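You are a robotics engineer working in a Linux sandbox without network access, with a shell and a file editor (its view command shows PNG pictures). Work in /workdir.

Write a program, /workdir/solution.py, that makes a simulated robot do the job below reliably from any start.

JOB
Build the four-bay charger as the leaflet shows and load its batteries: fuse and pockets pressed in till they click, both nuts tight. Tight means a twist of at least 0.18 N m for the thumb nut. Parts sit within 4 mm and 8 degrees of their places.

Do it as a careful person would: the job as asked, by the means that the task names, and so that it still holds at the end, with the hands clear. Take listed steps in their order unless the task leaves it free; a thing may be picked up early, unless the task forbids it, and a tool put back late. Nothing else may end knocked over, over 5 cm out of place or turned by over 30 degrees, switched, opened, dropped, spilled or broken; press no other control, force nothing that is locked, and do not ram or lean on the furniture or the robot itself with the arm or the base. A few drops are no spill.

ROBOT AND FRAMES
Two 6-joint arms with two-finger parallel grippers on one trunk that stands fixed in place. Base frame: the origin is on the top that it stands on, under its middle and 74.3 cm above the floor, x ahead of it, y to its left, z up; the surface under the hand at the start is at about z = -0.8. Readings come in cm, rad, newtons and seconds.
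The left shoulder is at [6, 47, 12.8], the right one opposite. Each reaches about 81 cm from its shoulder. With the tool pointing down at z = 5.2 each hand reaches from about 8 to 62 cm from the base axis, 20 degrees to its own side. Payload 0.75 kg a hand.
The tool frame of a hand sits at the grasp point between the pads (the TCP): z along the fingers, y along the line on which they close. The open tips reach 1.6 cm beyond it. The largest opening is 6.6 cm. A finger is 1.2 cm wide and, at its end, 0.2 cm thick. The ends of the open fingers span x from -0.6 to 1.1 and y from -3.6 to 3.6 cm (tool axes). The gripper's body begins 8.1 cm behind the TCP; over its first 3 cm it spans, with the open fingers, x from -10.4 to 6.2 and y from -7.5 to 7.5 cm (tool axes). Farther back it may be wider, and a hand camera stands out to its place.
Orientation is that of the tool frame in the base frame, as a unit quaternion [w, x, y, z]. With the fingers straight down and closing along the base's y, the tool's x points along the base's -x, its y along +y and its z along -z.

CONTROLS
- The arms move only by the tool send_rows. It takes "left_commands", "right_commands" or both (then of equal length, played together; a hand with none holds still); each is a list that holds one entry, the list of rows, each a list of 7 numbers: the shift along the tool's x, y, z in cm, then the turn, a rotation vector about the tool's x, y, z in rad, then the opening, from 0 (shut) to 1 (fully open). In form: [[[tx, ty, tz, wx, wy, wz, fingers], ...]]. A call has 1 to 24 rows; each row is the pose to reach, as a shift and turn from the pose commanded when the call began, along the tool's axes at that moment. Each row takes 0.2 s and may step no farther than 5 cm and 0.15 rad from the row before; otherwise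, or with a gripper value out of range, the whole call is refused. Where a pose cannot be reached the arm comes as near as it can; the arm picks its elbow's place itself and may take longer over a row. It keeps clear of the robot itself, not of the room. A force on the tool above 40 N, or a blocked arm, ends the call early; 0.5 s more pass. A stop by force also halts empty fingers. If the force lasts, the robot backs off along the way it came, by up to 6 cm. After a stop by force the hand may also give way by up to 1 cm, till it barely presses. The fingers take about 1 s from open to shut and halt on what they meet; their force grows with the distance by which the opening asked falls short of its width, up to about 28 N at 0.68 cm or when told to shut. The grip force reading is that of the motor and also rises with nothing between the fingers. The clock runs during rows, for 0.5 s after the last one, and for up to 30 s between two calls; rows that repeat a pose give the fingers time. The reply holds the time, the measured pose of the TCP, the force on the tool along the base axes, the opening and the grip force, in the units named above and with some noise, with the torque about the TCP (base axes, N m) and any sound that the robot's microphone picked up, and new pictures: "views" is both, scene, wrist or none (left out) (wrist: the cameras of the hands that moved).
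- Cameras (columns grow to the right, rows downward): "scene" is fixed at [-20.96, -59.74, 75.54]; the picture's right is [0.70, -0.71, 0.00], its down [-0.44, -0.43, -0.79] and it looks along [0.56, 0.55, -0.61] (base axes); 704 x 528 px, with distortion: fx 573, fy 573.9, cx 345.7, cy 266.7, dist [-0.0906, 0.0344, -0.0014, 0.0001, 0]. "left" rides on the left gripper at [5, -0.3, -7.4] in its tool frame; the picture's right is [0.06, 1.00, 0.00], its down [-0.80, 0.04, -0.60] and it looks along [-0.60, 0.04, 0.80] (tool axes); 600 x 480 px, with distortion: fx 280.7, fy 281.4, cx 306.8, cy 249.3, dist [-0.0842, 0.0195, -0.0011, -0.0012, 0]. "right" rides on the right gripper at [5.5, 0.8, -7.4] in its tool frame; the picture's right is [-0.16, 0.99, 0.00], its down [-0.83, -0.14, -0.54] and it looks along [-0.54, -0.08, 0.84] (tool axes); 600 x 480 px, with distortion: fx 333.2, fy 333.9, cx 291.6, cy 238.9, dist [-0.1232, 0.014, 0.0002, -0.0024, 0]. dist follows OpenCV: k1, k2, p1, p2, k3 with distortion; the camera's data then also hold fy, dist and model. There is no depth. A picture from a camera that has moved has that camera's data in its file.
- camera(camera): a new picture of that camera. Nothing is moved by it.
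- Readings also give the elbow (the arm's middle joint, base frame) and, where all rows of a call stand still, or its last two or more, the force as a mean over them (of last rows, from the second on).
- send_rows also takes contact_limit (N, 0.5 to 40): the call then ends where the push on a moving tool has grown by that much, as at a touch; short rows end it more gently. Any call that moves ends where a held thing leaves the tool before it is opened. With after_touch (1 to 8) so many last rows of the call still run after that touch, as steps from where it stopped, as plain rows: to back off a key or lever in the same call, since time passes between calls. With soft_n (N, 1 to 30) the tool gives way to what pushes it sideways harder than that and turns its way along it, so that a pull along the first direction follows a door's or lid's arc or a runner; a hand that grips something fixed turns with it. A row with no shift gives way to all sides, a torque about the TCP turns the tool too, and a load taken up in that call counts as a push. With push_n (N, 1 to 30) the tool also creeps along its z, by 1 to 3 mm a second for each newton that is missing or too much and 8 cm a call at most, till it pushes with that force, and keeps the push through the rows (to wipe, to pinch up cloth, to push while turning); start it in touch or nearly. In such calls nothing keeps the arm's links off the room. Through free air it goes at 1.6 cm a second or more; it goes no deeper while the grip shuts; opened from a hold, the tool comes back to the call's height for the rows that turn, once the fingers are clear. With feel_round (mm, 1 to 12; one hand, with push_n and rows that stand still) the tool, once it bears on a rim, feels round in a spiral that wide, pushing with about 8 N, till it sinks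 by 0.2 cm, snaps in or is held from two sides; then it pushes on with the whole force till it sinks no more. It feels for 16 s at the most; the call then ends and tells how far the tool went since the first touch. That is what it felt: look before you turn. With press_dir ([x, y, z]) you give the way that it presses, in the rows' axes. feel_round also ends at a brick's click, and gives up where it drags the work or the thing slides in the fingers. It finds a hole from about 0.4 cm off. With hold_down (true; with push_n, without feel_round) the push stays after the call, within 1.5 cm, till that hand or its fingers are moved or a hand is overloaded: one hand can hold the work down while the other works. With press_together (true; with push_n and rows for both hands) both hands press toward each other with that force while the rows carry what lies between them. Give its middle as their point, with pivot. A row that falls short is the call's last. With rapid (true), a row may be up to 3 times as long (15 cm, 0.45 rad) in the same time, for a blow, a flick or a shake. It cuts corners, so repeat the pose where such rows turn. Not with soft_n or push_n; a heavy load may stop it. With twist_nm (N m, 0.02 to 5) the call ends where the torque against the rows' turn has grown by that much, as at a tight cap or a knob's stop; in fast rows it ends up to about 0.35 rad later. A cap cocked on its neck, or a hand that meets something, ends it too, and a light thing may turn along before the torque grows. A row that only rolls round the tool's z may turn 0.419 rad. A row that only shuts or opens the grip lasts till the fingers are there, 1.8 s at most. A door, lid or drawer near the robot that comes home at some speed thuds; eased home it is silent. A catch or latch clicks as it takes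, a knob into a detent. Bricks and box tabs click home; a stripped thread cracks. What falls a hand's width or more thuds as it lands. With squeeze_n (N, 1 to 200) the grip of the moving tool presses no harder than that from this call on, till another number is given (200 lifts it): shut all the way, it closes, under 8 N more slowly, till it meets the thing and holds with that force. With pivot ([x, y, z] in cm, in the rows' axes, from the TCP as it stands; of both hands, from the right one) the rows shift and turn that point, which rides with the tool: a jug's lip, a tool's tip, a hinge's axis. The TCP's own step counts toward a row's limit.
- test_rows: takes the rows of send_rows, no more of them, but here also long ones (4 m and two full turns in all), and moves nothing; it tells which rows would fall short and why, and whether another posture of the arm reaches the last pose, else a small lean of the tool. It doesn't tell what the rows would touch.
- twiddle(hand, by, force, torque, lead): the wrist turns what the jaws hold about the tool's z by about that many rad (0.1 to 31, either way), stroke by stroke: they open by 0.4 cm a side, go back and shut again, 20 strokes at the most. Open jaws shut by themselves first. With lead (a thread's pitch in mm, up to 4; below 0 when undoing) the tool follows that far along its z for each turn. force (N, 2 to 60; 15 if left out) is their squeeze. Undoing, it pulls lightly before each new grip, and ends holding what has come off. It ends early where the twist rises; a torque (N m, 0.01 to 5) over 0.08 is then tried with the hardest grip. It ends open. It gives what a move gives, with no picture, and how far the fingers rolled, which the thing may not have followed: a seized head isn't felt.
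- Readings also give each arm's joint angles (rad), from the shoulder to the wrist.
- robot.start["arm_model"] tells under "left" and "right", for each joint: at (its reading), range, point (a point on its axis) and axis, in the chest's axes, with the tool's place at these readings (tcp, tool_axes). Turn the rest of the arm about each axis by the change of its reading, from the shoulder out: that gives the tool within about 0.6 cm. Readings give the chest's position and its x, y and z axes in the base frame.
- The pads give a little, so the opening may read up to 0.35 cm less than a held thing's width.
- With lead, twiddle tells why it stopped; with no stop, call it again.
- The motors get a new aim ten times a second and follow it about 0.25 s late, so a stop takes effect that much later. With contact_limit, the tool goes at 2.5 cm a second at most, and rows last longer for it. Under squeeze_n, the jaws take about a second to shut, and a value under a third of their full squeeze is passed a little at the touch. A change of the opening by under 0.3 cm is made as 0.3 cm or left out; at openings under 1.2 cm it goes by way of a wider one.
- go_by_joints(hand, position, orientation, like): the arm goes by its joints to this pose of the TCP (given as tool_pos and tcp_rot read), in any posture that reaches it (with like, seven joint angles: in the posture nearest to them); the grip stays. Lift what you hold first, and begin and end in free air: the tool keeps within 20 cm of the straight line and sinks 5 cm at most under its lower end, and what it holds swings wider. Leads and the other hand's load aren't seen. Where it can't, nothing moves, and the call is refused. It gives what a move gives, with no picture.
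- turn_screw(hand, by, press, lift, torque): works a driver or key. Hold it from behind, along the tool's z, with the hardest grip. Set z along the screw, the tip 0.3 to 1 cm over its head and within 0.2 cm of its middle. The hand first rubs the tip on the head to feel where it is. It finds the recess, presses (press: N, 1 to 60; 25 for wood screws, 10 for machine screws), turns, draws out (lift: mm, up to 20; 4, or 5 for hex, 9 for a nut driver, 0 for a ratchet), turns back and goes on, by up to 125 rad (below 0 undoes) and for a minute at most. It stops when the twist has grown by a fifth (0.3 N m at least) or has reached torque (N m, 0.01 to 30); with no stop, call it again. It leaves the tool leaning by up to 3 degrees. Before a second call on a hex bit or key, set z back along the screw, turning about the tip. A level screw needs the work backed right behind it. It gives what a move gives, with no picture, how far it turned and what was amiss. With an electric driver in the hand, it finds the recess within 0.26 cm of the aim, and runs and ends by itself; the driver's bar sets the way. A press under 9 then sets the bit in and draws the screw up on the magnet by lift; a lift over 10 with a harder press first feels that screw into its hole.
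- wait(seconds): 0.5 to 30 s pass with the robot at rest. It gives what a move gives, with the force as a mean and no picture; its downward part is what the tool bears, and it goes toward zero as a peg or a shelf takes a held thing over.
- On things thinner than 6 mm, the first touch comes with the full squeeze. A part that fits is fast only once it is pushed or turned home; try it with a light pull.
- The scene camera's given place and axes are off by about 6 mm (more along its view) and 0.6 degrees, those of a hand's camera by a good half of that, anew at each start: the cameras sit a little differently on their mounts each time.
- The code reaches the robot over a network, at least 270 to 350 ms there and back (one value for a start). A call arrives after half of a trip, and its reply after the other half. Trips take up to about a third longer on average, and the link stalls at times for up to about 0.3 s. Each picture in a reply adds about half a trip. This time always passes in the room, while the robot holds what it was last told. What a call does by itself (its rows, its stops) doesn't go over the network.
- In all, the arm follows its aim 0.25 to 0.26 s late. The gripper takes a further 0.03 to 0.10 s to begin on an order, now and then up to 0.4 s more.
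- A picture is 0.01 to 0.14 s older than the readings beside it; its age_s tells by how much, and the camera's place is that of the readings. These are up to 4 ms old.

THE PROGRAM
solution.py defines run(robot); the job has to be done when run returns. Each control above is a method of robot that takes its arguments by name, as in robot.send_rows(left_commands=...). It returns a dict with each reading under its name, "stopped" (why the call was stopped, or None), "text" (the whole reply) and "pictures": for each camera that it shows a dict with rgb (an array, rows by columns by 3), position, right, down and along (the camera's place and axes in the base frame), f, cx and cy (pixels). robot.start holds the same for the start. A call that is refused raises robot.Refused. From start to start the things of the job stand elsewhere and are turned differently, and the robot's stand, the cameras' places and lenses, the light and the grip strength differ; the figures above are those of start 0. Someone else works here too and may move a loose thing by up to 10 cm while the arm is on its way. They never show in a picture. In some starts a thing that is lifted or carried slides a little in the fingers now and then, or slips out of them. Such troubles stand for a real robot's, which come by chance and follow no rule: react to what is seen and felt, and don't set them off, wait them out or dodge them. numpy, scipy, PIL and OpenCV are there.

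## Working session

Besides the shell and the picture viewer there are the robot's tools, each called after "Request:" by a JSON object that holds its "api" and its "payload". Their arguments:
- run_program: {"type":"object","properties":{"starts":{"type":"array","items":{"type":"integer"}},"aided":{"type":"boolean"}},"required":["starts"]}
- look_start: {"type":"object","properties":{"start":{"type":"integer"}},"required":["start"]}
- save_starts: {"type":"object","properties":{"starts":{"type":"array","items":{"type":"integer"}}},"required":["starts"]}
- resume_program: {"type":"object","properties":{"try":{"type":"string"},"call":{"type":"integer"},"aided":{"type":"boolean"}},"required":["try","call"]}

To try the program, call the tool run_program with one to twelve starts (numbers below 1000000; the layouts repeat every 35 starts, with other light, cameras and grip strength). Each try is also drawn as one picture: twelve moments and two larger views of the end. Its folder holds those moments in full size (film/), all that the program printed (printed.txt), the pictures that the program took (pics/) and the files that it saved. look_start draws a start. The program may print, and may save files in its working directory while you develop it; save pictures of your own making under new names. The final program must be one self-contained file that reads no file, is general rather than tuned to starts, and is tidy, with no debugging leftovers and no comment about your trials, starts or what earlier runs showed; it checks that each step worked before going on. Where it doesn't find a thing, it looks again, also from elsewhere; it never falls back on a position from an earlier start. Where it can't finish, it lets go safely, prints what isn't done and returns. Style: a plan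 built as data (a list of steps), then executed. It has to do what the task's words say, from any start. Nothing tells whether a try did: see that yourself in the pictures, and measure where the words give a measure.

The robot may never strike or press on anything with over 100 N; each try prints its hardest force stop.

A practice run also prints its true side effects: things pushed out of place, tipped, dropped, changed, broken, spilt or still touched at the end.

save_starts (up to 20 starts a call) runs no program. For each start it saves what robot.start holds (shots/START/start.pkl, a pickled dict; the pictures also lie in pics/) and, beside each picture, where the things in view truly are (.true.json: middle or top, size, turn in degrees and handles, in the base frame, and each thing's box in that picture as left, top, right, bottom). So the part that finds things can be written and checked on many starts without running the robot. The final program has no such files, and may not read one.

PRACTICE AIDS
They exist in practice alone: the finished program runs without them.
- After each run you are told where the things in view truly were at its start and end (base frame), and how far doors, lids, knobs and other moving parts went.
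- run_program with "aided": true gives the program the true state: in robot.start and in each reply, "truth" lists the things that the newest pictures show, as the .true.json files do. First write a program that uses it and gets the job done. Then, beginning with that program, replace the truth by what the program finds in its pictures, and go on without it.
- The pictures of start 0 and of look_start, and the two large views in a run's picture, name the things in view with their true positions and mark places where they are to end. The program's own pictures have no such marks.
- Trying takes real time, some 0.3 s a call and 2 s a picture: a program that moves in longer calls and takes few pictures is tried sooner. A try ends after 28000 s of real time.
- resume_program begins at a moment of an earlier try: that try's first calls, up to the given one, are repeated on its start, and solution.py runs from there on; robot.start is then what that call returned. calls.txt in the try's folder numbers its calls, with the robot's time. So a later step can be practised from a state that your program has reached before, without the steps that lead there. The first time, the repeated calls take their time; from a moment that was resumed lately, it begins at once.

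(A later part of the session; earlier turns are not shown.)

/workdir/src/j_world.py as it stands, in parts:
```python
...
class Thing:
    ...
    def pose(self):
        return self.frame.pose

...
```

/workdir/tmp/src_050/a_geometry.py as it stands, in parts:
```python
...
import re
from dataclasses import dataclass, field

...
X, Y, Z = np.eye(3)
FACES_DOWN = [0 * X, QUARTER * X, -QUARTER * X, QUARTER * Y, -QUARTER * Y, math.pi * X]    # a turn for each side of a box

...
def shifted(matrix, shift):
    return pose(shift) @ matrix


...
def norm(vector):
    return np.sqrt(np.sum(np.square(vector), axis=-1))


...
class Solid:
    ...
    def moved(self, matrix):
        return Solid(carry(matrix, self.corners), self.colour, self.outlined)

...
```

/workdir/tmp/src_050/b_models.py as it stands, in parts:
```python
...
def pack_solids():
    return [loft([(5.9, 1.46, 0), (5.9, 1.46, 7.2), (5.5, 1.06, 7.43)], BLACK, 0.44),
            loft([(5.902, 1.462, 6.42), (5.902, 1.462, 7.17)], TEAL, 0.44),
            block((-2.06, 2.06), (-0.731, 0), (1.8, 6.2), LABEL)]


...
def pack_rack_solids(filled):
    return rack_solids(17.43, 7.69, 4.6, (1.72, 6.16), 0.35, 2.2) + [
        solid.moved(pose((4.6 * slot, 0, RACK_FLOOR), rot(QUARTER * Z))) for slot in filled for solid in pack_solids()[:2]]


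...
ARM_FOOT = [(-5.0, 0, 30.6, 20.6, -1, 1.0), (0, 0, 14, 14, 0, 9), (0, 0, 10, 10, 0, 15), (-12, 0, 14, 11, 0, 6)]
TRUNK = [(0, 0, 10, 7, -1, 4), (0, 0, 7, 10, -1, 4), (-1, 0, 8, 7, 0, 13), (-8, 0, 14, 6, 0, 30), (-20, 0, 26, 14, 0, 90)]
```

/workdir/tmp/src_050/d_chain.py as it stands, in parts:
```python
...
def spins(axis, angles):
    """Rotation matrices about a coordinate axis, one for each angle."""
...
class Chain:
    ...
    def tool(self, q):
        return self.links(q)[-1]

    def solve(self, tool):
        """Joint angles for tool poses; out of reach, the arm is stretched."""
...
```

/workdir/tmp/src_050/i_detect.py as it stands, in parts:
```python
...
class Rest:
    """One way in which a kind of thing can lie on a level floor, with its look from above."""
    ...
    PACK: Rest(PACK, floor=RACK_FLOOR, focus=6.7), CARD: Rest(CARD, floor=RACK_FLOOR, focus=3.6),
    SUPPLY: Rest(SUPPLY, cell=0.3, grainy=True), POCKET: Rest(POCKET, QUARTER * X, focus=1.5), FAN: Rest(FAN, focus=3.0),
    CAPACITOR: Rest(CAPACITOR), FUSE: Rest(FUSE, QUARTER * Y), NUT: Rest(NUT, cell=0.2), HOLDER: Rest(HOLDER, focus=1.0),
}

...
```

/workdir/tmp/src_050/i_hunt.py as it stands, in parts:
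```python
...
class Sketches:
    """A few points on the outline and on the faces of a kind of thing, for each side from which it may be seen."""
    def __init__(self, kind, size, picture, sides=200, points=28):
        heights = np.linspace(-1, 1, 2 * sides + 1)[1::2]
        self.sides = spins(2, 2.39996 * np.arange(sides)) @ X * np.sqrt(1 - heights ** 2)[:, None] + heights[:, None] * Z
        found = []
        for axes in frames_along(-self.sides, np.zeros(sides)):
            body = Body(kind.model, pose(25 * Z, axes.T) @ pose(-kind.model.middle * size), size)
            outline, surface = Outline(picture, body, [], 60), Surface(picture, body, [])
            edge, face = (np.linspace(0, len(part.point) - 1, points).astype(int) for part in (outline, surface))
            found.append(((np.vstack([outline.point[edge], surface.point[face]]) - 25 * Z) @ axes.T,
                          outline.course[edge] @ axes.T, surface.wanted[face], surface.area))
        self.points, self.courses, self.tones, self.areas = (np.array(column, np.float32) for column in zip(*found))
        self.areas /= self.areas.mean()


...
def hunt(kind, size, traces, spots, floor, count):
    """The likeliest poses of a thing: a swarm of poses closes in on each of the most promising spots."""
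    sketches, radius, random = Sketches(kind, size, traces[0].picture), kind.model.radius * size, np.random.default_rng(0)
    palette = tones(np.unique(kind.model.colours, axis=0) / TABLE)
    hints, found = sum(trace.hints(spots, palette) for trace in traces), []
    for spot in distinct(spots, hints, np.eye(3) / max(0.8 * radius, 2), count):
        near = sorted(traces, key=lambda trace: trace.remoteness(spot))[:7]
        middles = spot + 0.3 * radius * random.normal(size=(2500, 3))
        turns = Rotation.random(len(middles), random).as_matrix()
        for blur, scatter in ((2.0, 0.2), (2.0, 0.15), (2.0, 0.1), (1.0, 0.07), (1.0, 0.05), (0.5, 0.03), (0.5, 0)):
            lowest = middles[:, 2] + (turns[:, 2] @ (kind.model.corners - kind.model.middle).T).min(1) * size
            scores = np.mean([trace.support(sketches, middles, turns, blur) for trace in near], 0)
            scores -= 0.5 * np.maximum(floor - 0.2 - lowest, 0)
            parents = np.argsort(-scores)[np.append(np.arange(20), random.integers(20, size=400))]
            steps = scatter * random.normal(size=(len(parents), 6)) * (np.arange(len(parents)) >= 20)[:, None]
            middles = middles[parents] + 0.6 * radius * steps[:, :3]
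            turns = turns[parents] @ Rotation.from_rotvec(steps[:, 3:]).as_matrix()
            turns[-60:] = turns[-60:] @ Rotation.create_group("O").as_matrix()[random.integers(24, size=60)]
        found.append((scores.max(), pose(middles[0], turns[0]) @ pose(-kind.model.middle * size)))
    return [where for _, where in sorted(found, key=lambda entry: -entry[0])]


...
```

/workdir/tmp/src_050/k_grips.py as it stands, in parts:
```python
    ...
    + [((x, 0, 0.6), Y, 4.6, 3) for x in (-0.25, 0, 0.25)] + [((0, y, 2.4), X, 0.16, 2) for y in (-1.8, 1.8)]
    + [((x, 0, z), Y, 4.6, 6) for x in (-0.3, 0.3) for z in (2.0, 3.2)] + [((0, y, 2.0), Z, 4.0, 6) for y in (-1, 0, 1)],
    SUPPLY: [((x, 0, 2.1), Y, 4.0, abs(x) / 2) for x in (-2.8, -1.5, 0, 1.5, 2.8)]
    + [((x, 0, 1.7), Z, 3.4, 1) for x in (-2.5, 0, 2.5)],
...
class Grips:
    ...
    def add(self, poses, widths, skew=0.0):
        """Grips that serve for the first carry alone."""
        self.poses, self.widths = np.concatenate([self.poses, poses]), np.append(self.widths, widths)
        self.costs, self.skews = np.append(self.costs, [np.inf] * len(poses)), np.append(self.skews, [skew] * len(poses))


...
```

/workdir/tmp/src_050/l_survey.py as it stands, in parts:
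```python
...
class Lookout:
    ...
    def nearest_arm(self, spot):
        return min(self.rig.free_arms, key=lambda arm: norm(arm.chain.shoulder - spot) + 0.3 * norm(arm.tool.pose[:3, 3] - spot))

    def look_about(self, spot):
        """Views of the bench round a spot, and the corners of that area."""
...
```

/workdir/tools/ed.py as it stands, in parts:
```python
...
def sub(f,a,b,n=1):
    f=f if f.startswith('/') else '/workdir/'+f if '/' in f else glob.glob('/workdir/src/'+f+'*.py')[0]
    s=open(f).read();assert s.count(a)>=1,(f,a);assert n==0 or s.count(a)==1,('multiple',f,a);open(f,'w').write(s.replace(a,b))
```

```bash
cd /workdir && cat src/g_arm.py
```

```text
# --------------------------------------------------------------------------
# Moving an arm
# --------------------------------------------------------------------------

class Trouble(Exception):
    """Something did not go as planned."""


class Refusal(Trouble):
    """The robot did not take a call."""


FAULTS = (Trouble, ArithmeticError, LookupError, ValueError)    # the last three come from searches that find nothing
LEVERS = np.array([50, 50, 35, 22, 22, 12])         # cm that the hand goes for a radian of each joint
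HOME = np.array([0.0, -0.5, 1.8, 0.0, 1.5, 0.0])    # the arm drawn in
PINCH = np.array([0.28, 0.0, 1.35])                 # the point between the fingertips, in the tool's frame


def stride(first, second):
    """About how far (cm) the hand goes between two sets of joint angles."""
    return norm((second - first) * LEVERS)


def fingers_at(tool, width):
    return [Body(model, tool @ pose(side * width / 2 * Y)) for side, model in FINGERS.items()]


@dataclass(eq=False)
class View:
    """A hand camera's picture and how its arm stood."""
    picture: Picture
    arm: "Arm"
    angles: np.ndarray
    width: float
    load: float

    def __post_init__(self):
        self.picture.white = table_colour(self) if self.pose[2, 3] > 20 and not self.load else self.arm.white
        self.arm.white = 0.8 * self.arm.white + 0.2 * self.picture.white
        other = self.arm.rig.other(self.arm)
        self.other_fingers = fingers_at(other.tool.pose, other.width)

    def window(self):
        return Window(self.arm, self.fingers)

    @property
    def pose(self):
        joints = self.arm.joints
        return joints.chain.tool(joints.true_for(self.angles, self.load)) @ self.arm.camera.local.value

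    @property
    def fingers(self):
        return self.arm.fingers_seen(self.width)


class Arm:
    GIVE = np.array([0.0, 2.8, 2.6, 9.0, 6.0, 0.0]) * 1e-3    # rad by which a motor yields to 1 N m
    LEAD = np.array([2.4, 3.0, 7.3, 2.5, 3.3, 3.0]) * 1e-3    # rad by which an aim must lead to beat friction
    DRAG = np.array([0.0, 1.6, 0.0, 0.0, 0.0, 0.0]) * 1e-3    # and how much more for each N m borne
    SHAKE = np.array([8, 0, 20, 12, 12, 12]) * 1e-3           # rad of a shake that frees all joints but the shoulder
    WOBBLE = spread(0.04, 0.08)                               # what the model of the arm leaves unexplained
    BERTH = 2.0                                               # cm kept from everything on the way
    TOUCH = 12                                                # N upward on the tool, which friction does not mimic

    def __init__(self, rig, side):
        start, belief = rig.robot.start, rig.belief
        self.rig, self.side = rig, side
        self.chain = Chain(start["arm_model"][side], np.array(start["chest position"]))
        self.joints = Joints(belief, self.chain)
        self.tool = Frame(belief, self.joints, np.eye(4), self.WOBBLE)
        self.held = None
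        self.read(start)
        self.lens = Picture(start["pictures"][side])
        self.white = self.lens.white
        self.mount = inverse(self.chain.tool(self.joints.read)) @ self.lens.read_pose
        self.camera = Frame(belief, self.tool, self.mount, spread((0.35, 0.35, 0.7), 0.4))
        self.opening = self.width
        self.guess_aim()

    # ---- readings

    def stand(self, angles, load):
        moved = stride(angles, self.joints.read)
        if moved > 0.05:
            kept = 0.8 * math.exp(-moved / 15)
            self.tool.local.value = nudge(kept * between(np.eye(4), self.tool.local.value))
            self.rig.belief.forget(self.tool.local, (1 - kept ** 2) * self.WOBBLE, kept)
        self.joints.set(angles, load)

    def refined(self, angles, point, place):
        """The joint angles nearest to the given ones at which a point of the tool is at the place read."""
        return angles + np.linalg.pinv(self.shifts(angles, point)) @ (place - carry(self.chain.tool(angles), point))

    def read(self, reply):
        angles = np.array(reply[f"{self.side}_joint angles"])[Chain.MOVING] * self.chain.signs
        load = self.held.kind.mass if self.held else 0.0
        self.stand(self.refined(angles, 0 * X, reply[f"{self.side}_tool_pos"]), load)
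        self.width = reply[f"{self.side}_grip_width"]
        self.borne = reply[f"{self.side}_ft_force"][2] > self.TOUCH
        self.twist = -np.array(reply[f"{self.side}_wrist_torque"]) @ self.tool.pose[:3, 2]

    def guess_aim(self):
        """After a call that stopped or steered by itself, the motors' aim is only known roughly."""
        self.lead, self.trim, self.aim_age = np.zeros(6), np.zeros(6), math.inf
        self.aim = self.aim_for(self.joints.true)

    @property
    def aim_known(self):
        """Rows count from the last aim, so small errors add up from call to call."""
        return self.aim_age < 12

    def aim_for(self, true):
        """The joint angles to ask for, so that the arm comes to rest at `true`."""
        return self.joints.reading_for(true) - self.GIVE * self.chain.torques(true, self.joints.load) + self.trim

    @property
    def friction(self):
        return self.LEAD + self.DRAG * np.abs(self.joints.torques)

    def angles_for(self, tool):
        return self.chain.solve(tool @ inverse(self.tool.local.value))

    # ---- shape

    def fingers_seen(self, width):
        """The fingers, in the camera's frame."""
        return fingers_at(inverse(self.camera.local.value), width)

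    def palm_balls(self):
        return np.vstack([PALM_BALLS, [*carry(self.mount, -Z), 1.9]])

    def hand_balls(self, width):
        finger = FINGER_BALLS + (0, width / 2, 0, 0)
        return np.vstack([finger, finger * (1, -1, 1, 1), self.palm_balls()])

    def limb_balls(self, angles):
        """Balls along the upper arm (4), the forearm (7) and the wrist (2)."""
        elbow, wrist, _, _, tool = self.chain.links(angles)
        shoulder = np.broadcast_to(self.chain.shoulder, elbow.shape)
        middles = np.concatenate([np.linspace(shoulder, elbow, 7, axis=-2)[..., 3:, :],
                                  np.linspace(elbow, wrist, 9, axis=-2)[..., 1:, :],
                                  (wrist + 4.5 * tool[..., :3, 2])[..., None, :]], -2)
        radii = np.array([5.0] * 4 + [3.0] * 3 + [3.8] * 6)[:, None]
        return np.concatenate([middles, np.broadcast_to(radii, (*middles.shape[:-1], 1))], -1)

    def load_balls(self):
        """Points on what the hand holds, in the tool's frame."""
        if not self.held:
            return np.zeros((0, 4))
        return dots(carry(self.held.frame.local.value, self.held.kind.shell * self.rig.belief.size))

    def balls(self, angles):
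        return np.vstack([placed_balls(self.chain.tool(angles), self.hand_balls(self.width)), self.limb_balls(angles)])

    def gaps(self, angles, clutter, width=None, loaded=True):
        """For each set of joint angles, the arm's distance from the clutter and from itself."""
        hand = self.hand_balls(max(self.width, self.opening) if width is None else width)
        moved = placed_balls(self.chain.tool(angles), np.vstack([hand, self.load_balls()]) if loaded else hand)
        limbs = self.limb_balls(angles)
        own = ball_gaps(moved[..., 2 * len(FINGER_BALLS):len(hand), :], limbs[..., :10, :])
        return np.minimum(clutter.gaps(np.concatenate([moved, limbs], -2)).min(-1), own)

    # ---- motion

    def play(self, aims, **options):
        """Sends joint angles as rows; returns the last reply."""
        for first in range(0, len(aims), 24):
            some, origin = aims[first:first + 24], self.chain.tool(self.aim)
            fingers = float(np.clip(self.opening / FULL_OPENING, 0, 1))
            rows = [[*between(origin, tool).tolist(), fingers] for tool in self.chain.tool(np.array(some))]
            reply = self.rig.call("send_rows", **{f"{self.side}_commands": [rows]}, **options)
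            self.aim_age += 1
            for aim in some:
                self.aim, self.lead = aim, np.clip(self.lead + aim - self.aim, -self.friction, self.friction)
            if "out of reach" in reply["text"]:
                self.guess_aim()
                raise Trouble(f"the {self.side} arm does not get there")
            if reply["stopped"] or "push_n" in options:
                self.guess_aim()
                break
        return reply

    def may_reach(self, tool):
        """Asks the robot, which keeps its hands off its own body, whether it would take a pose."""
        origin, goal = self.chain.tool(self.aim), self.chain.tool(self.aim_for(self.angles_for(tool)))
        rows = [[*between(origin, shifted(goal, height * Z)).tolist(), 0.8] for height in (12, -0.4)]
        text = self.rig.call("test_rows", **{f"{self.side}_commands": [rows]})["text"]
        return "the other arm" in text or not re.search(r"no clear posture|\(row 2: the arm would meet", text)

    def rows_along(self, corners, pace):
        """Joint angles, one set for a row, from the present aim through the corners."""
        aims = [self.aim]
        for corner in corners:
            tools = self.chain.tool(np.linspace(aims[-1], corner, 9))
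            steps = 8 * np.array([between(first, second) for first, second in zip(tools, tools[1:])])
            count = int(max(norm(steps[:, :3]).max() / pace, norm(steps[:, 3:]).max() / 0.135)) + 1
            aims += list(np.linspace(aims[-1], corner, count + 1)[1:]) + [corner]
        return aims[1:-1]

    def renew_aim(self):
        """Tells the arm a whole pose again, so that its aim is known."""
        self.guess_aim()
        tool = self.chain.tool(self.aim)
        like = np.insert(self.aim * self.chain.signs, 2, 0.0)
        try:
            reply = self.rig.call("go_by_joints", hand=self.side, position=tool[:3, 3].tolist(), like=like.tolist(),
                                  orientation=np.roll(Rotation.from_matrix(tool[:3, :3]).as_quat(), 1).tolist())
            self.aim_age = math.inf if reply["stopped"] else 0
        except Refusal:
            pass

    def route(self, goal, clutter):
        """Corners of a clear way to the goal, from a roadmap whose edges are checked when needed."""
        ends, random = np.array([self.joints.true, goal]), self.rig.random
        allowed = self.gaps(ends, clutter) - 0.15

        def clear(angles):
            needed = np.minimum(self.BERTH, (allowed + 0.08 * stride(angles[:, None], ends)).min(1))
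            return self.gaps(angles, clutter) >= needed

        def passable(first, second):
            line = np.linspace(first, second, int(stride(first, second) / 1.5) + 3)
            return clear(line[1::4]).all() and clear(line).all()

        if passable(*ends):
            return [goal]
        for count, scatter in ((40, 1.0), (100, 6.0), (200, 14.0)):
            shares = np.clip(random.uniform(-0.4, 1.4, (count, 1)), 0, 1)
            tools = self.chain.tool(ends[0] + shares * (ends[1] - ends[0]))
            lifts = random.uniform(0.05, 1, (count, 1))
            tools[:, :3, 3] += lifts * (22 * Z + scatter * random.normal(size=(count, 3)))
            nodes = self.chain.solve(tools)
            nodes[::3, 3:] = (ends[0] + shares * (ends[1] - ends[0]))[::3, 3:]
            nodes[1::3, 3:5] += random.random((len(nodes[1::3]), 1)) * ((0, 1.3) - nodes[1::3, 3:5])
            nodes[::4, 1:3] += random.random((len(nodes[::4]), 1)) * (HOME[1:3] - nodes[::4, 1:3])
            nodes = np.clip(nodes, self.chain.low + 0.05, self.chain.high - 0.05)
            nodes = np.vstack([ends, nodes[clear(nodes)]])
            lengths, checked = stride(nodes[:, None], nodes) + 3, set()
            for _ in range(150):
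                before = dijkstra(lengths, indices=1, return_predecessors=True)[1]
                if before[0] < 0:
                    break
                way = [0]
                while way[-1] != 1:
                    way.append(before[way[-1]])
                for edge in zip(way, way[1:]):
                    if edge not in checked and not passable(*nodes[list(edge)]):
                        lengths[edge] = lengths[edge[::-1]] = 0
                        lengths[[node for node in edge if node > 1]] *= 1.15
                        break
                    checked.add(edge)
                else:
                    return list(nodes[way[1:]])
        raise Trouble(f"the {self.side} arm finds no clear way")

    def travel(self, goal, clutter):
        """Goes round the clutter to the given joint angles."""
        self.trim = np.zeros(6)
        for corner in self.route(goal, clutter):
            if not self.aim_known and self.gaps(self.joints.true, clutter) > 1.5:
                self.renew_aim()
            rows = self.rows_along([self.aim_for(corner)], 2.5 if self.held else 3.5)
            eased = rows[:-1] + [0.3 * ([self.aim] + rows)[-2] + 0.7 * rows[-1], rows[-1]]
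            reply = self.play(eased)
            if reply["stopped"] or stride(self.joints.true, corner) > 5:
                self.guess_aim()
                raise Trouble(f"the {self.side} arm was held up on its way ({reply['stopped']})")

    def glide(self, tool, pace=1.0, **options):
        """Moves the tool straight to a pose, leading each joint by what its friction takes."""
        here = self.tool.pose
        step = between(here, tool)
        count = int(max(norm(step[:3]) / pace, norm(step[3:]) / 0.08)) + 1
        course = self.angles_for(np.array([here @ nudge(step * k / count) for k in range(count + 1)]))
        course = np.clip(np.unwrap(course, axis=0), self.chain.low - 0.02, self.chain.high + 0.02)
        lead, aims = self.lead, []
        for before, angles in zip(course, course[1:]):
            lead = np.where(np.abs(angles - course[0]) > 1e-3, np.sign(angles - before) * self.friction, lead)
            aims.append(self.aim_for(angles) + lead)
        return self.play(self.rows_along(aims[:1], 4.0) + aims[1:], **options)

    def rise(self, clutter):
        """Goes up, or back along the fingers, as far as that is clear and within reach."""
        here = self.tool.pose
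        ways = [unit(Z - lean * here[:3, 2]) * far for far in (6, 3) for lean in ((0, 1) if self.held else (9, 1, 0))]
        for way in ways if here[2, 3] < 20 else ():
            course = self.angles_for(np.array([shifted(here, way * share) for share in np.linspace(0, 1, 7)]))
            gaps = self.gaps(course, clutter, loaded=False)
            if self.chain.room(course).min() > 0 and gaps.min() > min(gaps[0] - 0.1, 0.5):
                self.glide(shifted(here, way), 0.7)
                return

    def shifts(self, angles, point):
        """How a point of the tool moves in the base frame with each joint: 3 x 6."""
        return self.chain.tool(angles)[:3, :3] @ (adjoint(pose(-point)) @ self.chain.jacobian(angles))[:3]

    def poised(self, tool, point, height):
        """The joint angles from which the shoulder alone lowers the point by `height` and the tool into its pose."""
        angles = self.angles_for(tool)
        angles[1] += height / self.shifts(angles, point)[2, 1]
        return angles

    def astray(self, goal, point):
        """By how much (cm) the point would pass beside its goal if the shoulder alone went on."""
        shifts, miss = self.shifts(goal, point), goal - self.joints.true
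        way = shifts @ miss
        twist = (self.chain.axes(goal)[1].T @ miss)[2]
        return math.hypot(norm(way - shifts[:, 1] * way[2] / shifts[2, 1]), 2 * twist)

    def settle(self, goal, point, tolerance):
        """Lets the joints swing out about the goal, where friction would hold them short of it."""
        for count in range(10):
            if self.borne or self.astray(goal, point) < tolerance * (1 + 0.1 * count):
                break
            aim = self.aim_for(goal)
            self.play([aim - share * self.SHAKE for share in (1, -0.8, 0.64, -0.5, 0.4, -0.3, 0.2, -0.1, 0)])
            self.trim += (goal - self.joints.true) * (self.SHAKE > 0) / (1.5 + 0.5 * count)

    def dip(self, point, depth, stir=0.0):
        """Lowers the point by the shoulder alone, which keeps it in line; the wrist may stir it round meanwhile."""
        shifts = self.shifts(self.joints.true, point)
        shares = np.linspace(0, 1, 24 if stir else int(depth / 0.25) + 2)[:, None]
        aims = self.aim + (self.friction[1] - self.lead[1] - shares * depth / shifts[2, 1]) * np.eye(6)[1]
        if stir:
            swings = (stir / norm(shifts[:, 3:5].T) + self.LEAD[3:5]) * 2 * np.sqrt(shares * (1 - shares))
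            aims[:, 3:5] += swings * np.cos(8 * math.pi * shares + (0, QUARTER))
        self.play(list(aims))

    def touch_down(self):
        """Goes down in small steps till something bears the tool."""
        heights = [math.inf, math.inf, self.tool.pose[2, 3]]
        while heights[-1] < heights[-3] - 0.4 and not self.borne:
            self.dip(PINCH, 0.4)
            heights.append(self.tool.pose[2, 3])

    def roll(self, turn, **options):
        """Turns the last joint alone."""
        shares = np.linspace(0, 1, int(abs(turn) / 0.25) + 2)[1:, None]
        return self.play(list(self.aim + shares * turn * np.eye(6)[5]), **options)

    def free_rolls(self, angles, clutter):
        """The ends of the widest range, up to half a turn, through which the last joint can turn there."""
        rolled = np.tile(angles, (31, 1))
        rolled[:, 5] = np.linspace(self.chain.low[5] + 0.15, self.chain.high[5] - 0.15, len(rolled))
        gaps = clutter.gaps(placed_balls(self.chain.tool(rolled), self.palm_balls())).min(1)
        runs, _ = ndimage.label(gaps > gaps.max() - 1.5)
        first, last = rolled[runs == np.bincount(runs)[1:].argmax() + 1, 5][[0, -1]]
        spare = max(last - first - 3.0, 0) / 2
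        return first + spare, last - spare

    def bear(self, force, aims, **options):
        """Creeps straight down till the tool presses with that force, then relaxes."""
        self.play(list(aims), push_n=force, press_dir=(-self.tool.pose[2, :3]).tolist(), **options)
        self.renew_aim()

    def feel_round(self, force):
        self.bear(force, [self.aim] * 6, feel_round=3)

    def push(self, force, way=0 * X):
        """Presses, and may go a way meanwhile.  The rows make up for the joints' give, which would shove sideways."""
        rises = self.shifts(self.joints.true, PINCH)[2]
        give = -self.GIVE * rises * force / 100
        braced = shifted(self.chain.tool(self.aim + give), -rises @ give * Z)
        onward = self.chain.solve(np.array([shifted(braced, part) for part in np.linspace(0, way, 2 + int(3 * norm(way)))]))
        self.bear(force, [*np.linspace(self.aim, onward[0], 5)[1:], *onward])

    def relax(self):
        """Aims at where the arm is, so that it presses on nothing."""
        self.play([self.aim_for(self.joints.true)])
        self.lead = np.zeros(6)

    def set_opening(self, opening):
        """Moves the fingers.  Their jolt frees the joints, which would creep on if they were still led."""
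        if stride(0, self.lead) > 0.3:
            self.play([self.aim - self.lead])
        self.opening = opening
        self.play([self.aim] * 2)

    def look(self):
        picture = Picture(self.rig.call("camera", camera=self.side)["pictures"][self.side])
        self.stand(self.refined(self.joints.read, self.mount[:3, 3], picture.read_pose[:3, 3]), self.joints.load)
        return View(picture, self, self.joints.read, self.width, self.joints.load)


class Rig:
    """The robot's two arms and the filter that they share."""

    def __init__(self, robot):
        self.robot, self.belief, self.random = robot, Belief(), np.random.default_rng(0)
        self.arms, self.clicks = [Arm(self, side) for side in ("left", "right")], 0

    def call(self, control, **arguments):
        try:
            reply = getattr(self.robot, control)(**arguments)
        except self.robot.Refused as refusal:
            raise Refusal(f"{control} was refused ({refusal})") from refusal
        self.clicks += bool(re.search(r"heard:.*(click|snap)", reply.get("text", "")))
        widths = [arm.width for arm in self.arms]
        for arm in self.arms:
            if f"{arm.side}_joint angles" in reply:
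                arm.read(reply)
        if any(arm.held and arm.width < before - 0.3 for arm, before in zip(self.arms, widths)):
            for arm in self.arms:
                arm.guess_aim()
            raise Trouble("it slipped in the fingers")
        return reply

    @property
    def free_arms(self):
        return [arm for arm in self.arms if not arm.held]

    def other(self, arm):
        return self.arms[arm is self.arms[0]]
```

```bash
cd /workdir/tools && cp -r ../src ../tmp/src_051 && cat > /tmp/t.py <<'F'
from ed import sub
sub('a_','from dataclasses import dataclass, field','from dataclasses import dataclass')
sub('a_','math.pi * X]    # a turn for each side of a box','math.pi * X]    # a turn for each side')
sub('b_','''        solid.moved(pose((4.6 * slot, 0, RACK_FLOOR), rot(QUARTER * Z))) for slot in filled for solid in pack_solids()[:2]]''',
'''        solid.moved(pose((4.6 * slot, 0, RACK_FLOOR), rot(QUARTER * Z)))
        for slot in filled for solid in pack_solids()[:2]]''')
sub('b_','''(-1, 0, 8, 7, 0, 13), (-8, 0, 14, 6, 0, 30), (-20''','''(-1, 0, 8, 7, 0, 13), (-8, 0, 14, 6, 0, 30),
         (-20''')
sub('g_','''        onward = self.chain.solve(np.array([shifted(braced, part) for part in np.linspace(0, way, 2 + int(3 * norm(way)))]))
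''','''        parts = np.linspace(0, way, 2 + int(3 * norm(way)))
        onward = self.chain.solve(np.array([shifted(braced, part) for part in parts]))
''')
sub('i_d','''POCKET: Rest(POCKET, QUARTER * X, focus=1.5), FAN: Rest(FAN, focus=3.0),
    CAPACITOR: Rest(CAPACITOR), FUSE: Rest(FUSE, QUARTER * Y), NUT: Rest(NUT, cell=0.2), HOLDER''','''POCKET: Rest(POCKET, QUARTER * X, focus=1.5),
    FAN: Rest(FAN, focus=3.0), CAPACITOR: Rest(CAPACITOR), FUSE: Rest(FUSE, QUARTER * Y),
    NUT: Rest(NUT, cell=0.2), HOLDER''')
sub('i_h','''        self.sides = spins(2, 2.39996 * np.arange(sides)) @ X * np.sqrt(1 - heights ** 2)[:, None] + heights[:, None] * Z
''','''        spiral = spins(2, 2.39996 * np.arange(sides)) @ X
        self.sides = spiral * np.sqrt(1 - heights ** 2)[:, None] + heights[:, None] * Z
''')
sub('i_h','''    sketches, radius, random = Sketches(kind, size, traces[0].picture), kind.model.radius * size, np.random.default_rng(0)
''','''    sketches, radius = Sketches(kind, size, traces[0].picture), kind.model.radius * size
    random = np.random.default_rng(0)
''')
sub('k_','''for z in (2.0, 3.2)] + [((0, y, 2.0)''','''for z in (2.0, 3.2)]
    + [((0, y, 2.0)''')
sub('k_','''        self.costs, self.skews = np.append(self.costs, [np.inf] * len(poses)), np.append(self.skews, [skew] * len(poses))
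''','''        self.costs = np.append(self.costs, [np.inf] * len(poses))
        self.skews = np.append(self.skews, [skew] * len(poses))
''')
sub('l_','''        return min(self.rig.free_arms, key=lambda arm: norm(arm.chain.shoulder - spot) + 0.3 * norm(arm.tool.pose[:3, 3] - spot))
''','''        return min(self.rig.free_arms,
                   key=lambda arm: norm(arm.chain.shoulder - spot) + 0.3 * norm(arm.tool.pose[:3, 3] - spot))
''')
F
python3 - < /tmp/t.py; cd ..; awk 'length>120{print FILENAME":"FNR": "length}' src/*.py; cat src/k_grips.py src/f_clutter.py
```

```text
# --------------------------------------------------------------------------
# Choosing grips, and places to set a thing down for a new grip
# --------------------------------------------------------------------------

BACK_OFF = 5.0         # cm along the fingers from where a thing is looked at to its grip
STEEPEST = 72 * DEG    # how far the fingers may lean from the vertical

# Where the fingertips may pinch: point, closing axis, width, and how unwelcome that grip is.
PINCH_SITES = {
    CARD: [((0, 0, 2.8), X, 0.8, 0), ((0, 0, 3.3), X, 0.8, 0.4), ((0, 0, 0.6), X, 0.7, 2)]
    + [((x, 0, 0.6), Y, 4.6, 3) for x in (-0.25, 0, 0.25)] + [((0, y, 2.4), X, 0.16, 2) for y in (-1.8, 1.8)]
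    + [((x, 0, z), Y, 4.6, 6) for x in (-0.3, 0.3) for z in (2.0, 3.2)]
    + [((0, y, 2.0), Z, 4.0, 6) for y in (-1, 0, 1)],
    SUPPLY: [((x, 0, 2.1), Y, 4.0, abs(x) / 2) for x in (-2.8, -1.5, 0, 1.5, 2.8)]
    + [((x, 0, 1.7), Z, 3.4, 1) for x in (-2.5, 0, 2.5)],
    FAN: [((0, 0, 2.8), Y, 4.0, 0), ((0, 0, 3.1), X, 1.2, 0.5), ((0, 0, 2.0), X, 1.2, 2)]
    + [((x, 0, 2.0), axis, 4.0, 1.5) for x in (-0.2, 0.2) for axis in (Y, Z)],
    CAPACITOR: [((0, 0, 2.5), X, 2.0, 0), ((0, 0, 1.7), X, 2.0, 1.5), ((0, 0, 1.75), Z, 3.5, 3)],
    FUSE: [((0, y, 2.4), X, 0.84, 1.6 * y ** 2) for y in (-1.0, -0.6, 0, 0.6, 1.0)]
    + [((x, y, 1.69), Z, 3.38, 4 * abs(x)) for x in (-0.3, 0, 0.3) for y in (-0.5, 0.5)]
    + [((x, 0, 2.4), Y, 2.9, 0) for x in (-0.3, 0.3)],
    COVER: [((0, 0, 6.2), Y, 1.23, 0)],
    NUT: [((0, 0, 0.8), X, 2.33, 0), ((0, 0, 1.15), X, 2.33, 1.5), ((0, 0, 0.8), Z, 1.6, 3)],
    POCKET: [((x, 0, 2.2), Y, 2.27, abs(x) / 2) for x in (-2.4, -1.6, -0.8, 0, 0.8, 1.6, 2.4)]
    + [((x, 0, 1.715), Z, 3.43, abs(x) / 8) for x in (-2.0, -1.0, 0, 1.0, 2.0)],
    PACK: [((0, 0, 5.7), Y, 1.46, 0)] + [((0, 0, z), X, 5.9, 4) for z in (2.5, 3.7, 5.0)]
    + [((x, 0, z), Y, 1.46, 3) for x in (-1.6, 1.6) for z in (1.5, 3.7, 5.7)],
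}


@dataclass
class Move:
    """One carry: the arm, the tool's pose in the thing's frame, the width held, and where the thing goes."""
    arm: Arm
    grip: np.ndarray
    width: float
    target: np.ndarray
    cost: float
    final: bool
    skew: float    # rad by which the pads stand askew to the faces that they shut on


class Grips:
    """All the grips on a kind of thing."""

    def __init__(self, kind, size, arm):
        own, found = Clutter([boxes_at(np.eye(4), kind.middles * size, kind.halves * size)]), []
        for point, axis, width, cost in PINCH_SITES[kind]:
            start = X if abs(axis[2]) > 0.9 else -Z
            for closing, pitch in itertools.product((axis, -axis), np.arange(0, 360, 7.5) * DEG):
                along = rot(axis * pitch) @ start
                grip = pose(np.array(point) * size, np.stack([np.cross(closing, along), closing, along], 1))
                found.append((grip @ pose(-PINCH * (kind is not NUT, 1, 1)), width * size, cost))
        found = [(twin @ grip, width, cost) for grip, width, cost in found
                 if own.gaps(placed_balls(grip, arm.hand_balls(width + 0.8))).min() > 0.1
                 for twin in kind.twins[:6 if kind.round else 1]]
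        self.poses, self.widths, self.costs = (np.array(column) for column in zip(*found))
        self.skews = np.zeros(len(found))

    def add(self, poses, widths, skew=0.0):
        """Grips that serve for the first carry alone."""
        self.poses, self.widths = np.concatenate([self.poses, poses]), np.append(self.widths, widths)
        self.costs = np.append(self.costs, [np.inf] * len(poses))
        self.skews = np.append(self.skews, [skew] * len(poses))


def stances(kind):
    """The poses, for size 1, in which a thing stands on a floor, each with the slope at which it would tip."""
    found = []
    for turn in FACES_DOWN[:1] if kind is COVER else FACES_DOWN:
        corners = (kind.model.corners - kind.model.middle) @ rot(turn).T
        height = -corners[:, 2].min()
        sole = corners[corners[:, 2] < 0.05 - height, :2]
        found.append((pose(height * Z, rot(turn)) @ pose(-kind.model.middle),
                      max(min(sole.max(0).min(), -sole.min(0).max()) / height, 0.17 * kind.round)))
    return found


class Planner:
    """Finds the next carry that brings a thing toward its seat."""

    HOPELESS = 20

    def __init__(self, world, thing, shunned=(), askew=False):
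        self.world, self.thing, self.arms = world, thing, world.rig.arms
        self.grips = Grips(thing.kind, world.belief.size, self.arms[0])
        self.clutter = world.clutter(but=thing)
        self.beside = Clutter([self.clutter.boxes], terrain=self.clutter.terrain)
        holders = np.array([arm.held is thing for arm in self.arms])
        if holders.any():
            self.grips.add([inverse(thing.frame.local.value)], self.arms[holders.argmax()].width)
            self.taking = np.where(holders[:, None] & np.isinf(self.grips.costs), 0.0, np.inf)
        else:
            sunk = max(-world.raised(thing.kind, thing.pose), 0)
            unwelcome = np.append(self.grips.costs, self.add_skewed() if askew else [])
            self.taking = self.costs(shifted(thing.pose, sunk * Z)[None], 3.0)[:, 0] + unwelcome
        failures = np.zeros_like(self.taking)
        for move in shunned:
            failures[self.arms.index(move.arm)] += np.abs(self.grips.poses - move.grip).max((1, 2)) < 0.3
        self.taking += 1.5 * failures
        self.keeping = self.taking + 3 * holders.any() * failures    # for going straight to the seat

    def add_skewed(self):
        """Adds grips from above that lean sideways, for a thing that no square grip gets at; returns their costs."""
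        grips, costs = self.grips, []
        steep = np.flatnonzero((self.thing.pose @ grips.poses)[:, 2, 2] < -0.8)
        for skew in np.array([-17, -10, 10, 17]) * DEG:
            lean = pose(PINCH - 0.1 * Z, rot(skew * X)) @ pose(-PINCH)
            grips.add(grips.poses[steep] @ lean, grips.widths[steep] + 0.4 * abs(skew), skew)
            costs += list(grips.costs[steep] + 10 * abs(skew))
        return costs

    def costs(self, places, lift, wanted=None, steepest=STEEPEST):
        """How awkward each grip is for each arm (arm x place x grip); infinite where it cannot be done."""
        tilts = np.arccos(np.clip(-places[:, 2, :3] @ self.grips.poses[:, :3, 2].T, -1, 1))
        costs, daring = np.full((2, *tilts.shape), np.inf), 0.25 * self.world.terrain.doubt
        for number, arm in enumerate(self.arms):
            place, grip = np.nonzero((tilts < steepest) & (True if wanted is None else np.isfinite(wanted[number])))
            at = places[place] @ self.grips.poses[grip]
            angles = arm.chain.solve(np.array([at, at @ pose(-BACK_OFF * Z), shifted(at, lift * Z)]))
            room = arm.chain.room(angles - arm.joints.offset.value).min(0)
            swing = np.abs(angles - angles[0]).max((0, 2))
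            for width in np.unique(self.grips.widths):
                some = np.flatnonzero((room > 0.08) & (swing < 0.6) & (np.abs(angles[0, :, 3]) < 2.0)
                                      & (self.grips.widths[grip] == width))
                hand = arm.hand_balls(min(width + 0.9, FULL_OPENING))
                balls = np.concatenate([placed_balls(at[some], hand), arm.limb_balls(angles[0, some])], 1)
                spare = ((self.clutter.gaps(balls) + 0.05 + daring) / (0.12 + 0.25 * balls[..., 3])).min(1)
                some, spare = some[spare > 1], spare[spare > 1]
                clear = (arm.gaps(angles[1:, some], self.clutter, width + 0.9, loaded=False) > 0.3 - daring).all(0)
                some, spare = some[clear], spare[clear]
                balls = placed_balls(at[some], hand)
                cramping, gap = self.cramping(balls), self.beside.gaps(balls).min(1)
                shut = self.beside.gaps(placed_balls(at[some], arm.hand_balls(width))).min(1)
                crowding = np.where(shut < np.minimum(gap, 0.15) - 0.02 - daring, np.inf, 0.3 / np.clip(gap, 0.25, 1.2))
                costs[number, place[some], grip[some]] = (
                    (tilts[place[some], grip[some]] / (45 * DEG)) ** 2 + 1.5 / np.minimum(spare, 2.4)
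                    + 0.1 / np.minimum(room[some], 0.4) + swing[some] + 0.2 * angles[0, some, 3] ** 2
                    + (norm(at[some, :3, 3] - arm.chain.shoulder) / 70) ** 4 + crowding - 0.25
                    + (cramping if wanted is None else np.where(cramping > 0, np.inf, 0)))
        return costs

    def move(self, totals, places, final=False):
        """The cheapest carry with a grip that the robot will take."""
        while True:
            arm, place, grip = np.unravel_index(np.argmin(totals), totals.shape)
            move = Move(self.arms[arm], self.grips.poses[grip], self.grips.widths[grip], places[place],
                        totals[arm, place, grip], final, self.grips.skews[grip])
            tool = self.thing.pose @ move.grip
            cramped = self.cramping(placed_balls(tool, move.arm.hand_balls(FULL_OPENING))) > 0
            if np.isinf(move.cost) or move.arm.held or not cramped or move.arm.may_reach(tool):
                return move
            totals[arm, :, grip] = self.taking[arm, grip] = np.inf

    def cramping(self, balls):
        """By how much the balls are nearer than 4 cm to the robot's feet."""
        return Clutter.FAR - Clutter([self.world.feet]).gaps(balls + (0, 0, 0, 4 - Clutter.FAR)).min(-1)

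    def stopovers(self, count):
        """Random poses in which the thing stands on a free part of the bench, and how unwelcome they are."""
        kind, size, random = self.thing.kind, self.world.belief.size, self.world.rig.random
        steady = [(pose(where[:3, 3] * size, where[:3, :3]), slope) for where, slope in stances(kind) if slope > 0.16]
        chosen = random.integers(len(steady), size=8 * count)
        floors = np.tile(pose(self.world.floor * Z), (len(chosen), 1, 1))
        floors[:, :2, 3] = random.uniform((8, -36), (52, 50), (len(chosen), 2))
        floors[:, :3, :3] = spins(2, random.uniform(0, 2 * math.pi, len(chosen)))
        places, slopes = floors @ np.array([steady[k][0] for k in chosen]), np.array([steady[k][1] for k in chosen])
        free = self.beside.gaps(placed_balls(places, dots(kind.shell * size))).min(1) > 2.5
        costs = 0.3 / slopes + norm((places - self.thing.pose)[:, :3, 3]) / 80
        return places[free][:count], costs[free][:count]

    def roundabout(self, onward):
        """The costs of going on with each grip, if the thing may be set down and taken anew twice more."""
        places, wobbles = self.stopovers(240)
        costs = self.costs(places, 3.0, np.tile(self.grips.costs, (2, 1)))
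        for _ in range(2):
            standing = 2 + wobbles + (costs + onward[:, None]).min((0, 2))
            onward = np.minimum(onward, (costs + standing[:, None]).min(1) + self.grips.costs)
        return onward

    def detour(self, onward):
        """The best carry to a stopover; where no grip leads on, it had best stand upright in the middle."""
        places, wobbles = self.stopovers(900)
        setting = self.taking[:, None] + self.costs(places, 3.0, self.taking) + wobbles[:, None]
        remaining = 3 * self.HOPELESS + norm(places[:, :2, 3] - (25, 0)) / 5 + 4 * (1 - places[:, 2, 2])
        useful = np.isfinite(setting).any((0, 2))
        leading_on = (onward[:, None] + self.costs(places[useful], 3.0, onward)).min((0, 2))
        remaining[useful] = np.minimum(remaining[useful], leading_on)
        return self.move(setting + remaining[:, None], places)

    def poses_at(self, points, slant):
        """Random poses of the tool, with the fingertips at the points and the fingers leaning by up to `slant`."""
        bearings, rolls, tilts = self.world.rig.random.uniform(0, (2 * math.pi, 2 * math.pi, slant), points.shape).T
        tools = np.tile(np.eye(4), (len(points), 1, 1))
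        tools[:, :3, :3], tools[:, :3, 3] = spins(2, bearings) @ spins(1, math.pi - tilts) @ spins(2, rolls), points
        return tools @ pose(-PINCH)

    def ease(self, arm, tools, ways):
        """How freely the arm gets through the ways from each of the poses; below 0 where it does not."""
        angles = arm.chain.solve(np.array([shifted(tools, way) for way in ways]))
        room = np.minimum(arm.chain.room(angles - arm.joints.offset.value) - 0.08, 2.0 - np.abs(angles[..., 3])).min(0)
        swing = np.abs(angles - angles[0]).max((0, 2))
        gaps = arm.gaps(angles, self.clutter, arm.width * bool(arm.held), loaded=False).min(0)
        return np.min([room, 0.8 - swing, gaps - 0.2, np.full(len(tools), 0.3)], 0)

    def lay_by(self, arm):
        """The pose from which the held thing can be lowered onto the bench with most room about it."""
        radius = self.thing.body.radius
        places = self.world.rig.random.uniform((10, -36, self.world.floor), (50, 50, self.world.floor), (1500, 3))
        tools = self.poses_at(places + min(1.6 * radius + 1.5, 8.5) * Z, 0)
        room = self.beside.gaps(dots(places) + (0, 0, 0, radius + 5)) - norm(places - self.thing.body.middle) / 15
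        return tools[np.argmax(room + 100 * np.minimum(self.ease(arm, tools, (0 * Z, -2 * Z)), 0.1))]

    def drag(self):
        """An arm, the pose of its shut fingers over the thing, and the way along which they drag it into the open."""
        body, ways = self.thing.body, 4 * spins(2, np.arange(0, 360, 15) * DEG) @ X
        shell = body.points(self.thing.kind.shell)
        gaps = self.beside.gaps(dots(shell + np.linspace(0 * ways, ways, 9)[:, :, None]))
        clear = gaps.min((0, 2)) > min(gaps[0].min(), 0.2) - 0.3
        way = ways[np.argmax(gaps[-1].mean(1) + 9 * clear + 0.05 * ways @ unit(28 * X - body.middle))]
        tools = self.poses_at(np.tile((*body.middle[:2], shell[:, 2].max() + 0.7), (600, 1)), 45 * DEG)
        eases = np.array([self.ease(arm, tools, (BACK_OFF * Z, 0 * Z, way / 2, way)) for arm in self.arms])
        arm, best = np.unravel_index(np.argmax(eases * tools[:, 2, 2] ** 2), eases.shape)
        if not clear.any() or eases[arm, best] < 0:
            raise Trouble("it cannot be dragged into the open")
        return self.arms[arm], tools[best], way

    def plan(self, seats, lift, steepest):
        """The first carry of the best way to one of the seats; failing that, a carry to a more open place."""
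        seating = np.where(self.grips.skews, np.inf, 1.5 * self.costs(seats, lift, steepest=steepest))
        best = self.move(self.keeping[:, None] + seating, seats, final=True)
        onward = seating.min(1) + self.grips.costs
        for enough in (9, 14, 16, self.HOPELESS, 2 * self.HOPELESS, 3 * self.HOPELESS):
            if best.cost > enough and np.isfinite(seating).any() and np.isfinite(self.taking).any():
                onward = self.roundabout(onward) if enough > self.HOPELESS else onward
                best = min(best, self.detour(onward), key=lambda move: move.cost)
        return best


# --------------------------------------------------------------------------
# Keeping clear of things
# --------------------------------------------------------------------------

def boxes_at(where, middles, halves, rounding=0.0):
    """Rows of (middle, half sides, rounding, axes) for boxes given in the frame `where`."""
    count = len(middles)
    return np.hstack([carry(where, middles), np.broadcast_to(halves, (count, 3)),
                      np.broadcast_to(rounding, count)[:, None], np.tile(where[:3, :3].ravel(), (count, 1))])


def upright_boxes(where, bulk):
    x, y, length, width, bottom, top = np.array(bulk, float).reshape(-1, 6).T
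    return boxes_at(where, np.stack([x, y, (bottom + top) / 2], 1), np.stack([length, width, top - bottom], 1) / 2)


def grown(boxes, margin):
    return boxes + margin * np.eye(16)[6]


def dots(points):
    """Points as balls without a radius."""
    return np.concatenate([points, np.zeros_like(points[..., :1])], -1)


def ball_boxes(balls):
    return boxes_at(np.eye(4), balls[:, :3], 0.0, balls[:, 3])


def placed_balls(where, balls):
    """Balls given in a frame, for one pose of that frame or for many."""
    middles = balls[:, :3] @ np.swapaxes(where[..., :3, :3], -1, -2) + where[..., None, :3, 3]
    return np.concatenate([middles, np.broadcast_to(balls[:, 3:], (*middles.shape[:-1], 1))], -1)


def ball_gaps(first, second):
    """The least distance between two sets of balls."""
    one, other = first[..., :3], second[..., :3]
    squares = ((one ** 2).sum(-1)[..., :, None] + (other ** 2).sum(-1)[..., None, :]
               - 2 * one @ np.swapaxes(other, -1, -2))
    return (np.sqrt(np.abs(squares)) - first[..., :, None, 3] - second[..., None, :, 3]).min((-1, -2))


class Terrain:
    """Things of unknown shape, as heights over a grid of 1 cm."""

    CELLS = np.stack(np.meshgrid(np.arange(-6.0, 73), np.arange(-80.0, 76), indexing="ij"), -1)
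    doubt = 0.0    # cm by which it is taken to have been mapped too large

    def __init__(self, heights, floor):
        self.origin, self.heights = np.append(self.CELLS[0, 0], floor + 0.5), heights
        free = np.arange(45) >= heights[..., None]
        self.distances = np.where(free, ndimage.distance_transform_edt(free),
                                  1 - ndimage.distance_transform_edt(~free)).astype(np.float32)

    def without(self, boxes):
        """The terrain less what a thing that is now known takes up."""
        ground = np.concatenate([self.CELLS, np.full_like(self.CELLS, (self.origin[2], 0))], -1)
        return Terrain(self.heights * (Clutter([boxes]).gaps(ground) > 1.8), self.origin[2] - 0.5)

    def gaps(self, balls):
        places = (balls[:, :3] - self.origin).T
        return ndimage.map_coordinates(self.distances, places, order=1, mode="nearest") + self.doubt - balls[:, 3]


class Clutter:
    """Rounded boxes and terrain over a level floor."""

    FAR = 3.0

    def __init__(self, boxes, floor=-99.0, terrain=None):
        self.boxes, self.floor, self.terrain = np.concatenate(boxes).astype(np.float32), floor, terrain
        self.axes = self.boxes[:, 7:].reshape(-1, 3, 3)
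        reach = (np.abs(self.axes) @ self.boxes[:, 3:6, None])[..., 0] + self.boxes[:, 6:7] + self.FAR
        self.lows, self.highs = self.boxes[:, :3] - reach, self.boxes[:, :3] + reach

    def gaps(self, balls):
        """Each ball's distance from the nearest surface, up to FAR."""
        flat = balls.reshape(-1, 4).astype(np.float32)
        gaps = np.minimum(flat[:, 2] - flat[:, 3] - self.floor, self.FAR).astype(np.float32)
        if self.terrain:
            gaps = np.minimum(gaps, self.terrain.gaps(flat))
        for first in range(0, len(flat), 20000):
            points, radii = flat[first:first + 20000, :3], flat[first:first + 20000, 3:]
            near = np.ones((len(points), len(self.boxes)), bool)
            for axis in range(3):
                near &= points[:, axis, None] + radii > self.lows[:, axis]
                near &= points[:, axis, None] - radii < self.highs[:, axis]
            ball, which = np.nonzero(near)
            boxes = self.boxes[which, :7]
            beyond = np.abs(np.einsum("ni,nij->nj", points[ball] - boxes[:, :3], self.axes[which])) - boxes[:, 3:6]
            distance = norm(np.maximum(beyond, 0)) + np.minimum(beyond.max(1), 0)
            np.minimum.at(gaps, first + ball, distance - boxes[:, 6] - radii[ball, 0])
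        return gaps.reshape(balls.shape[:-1])
```

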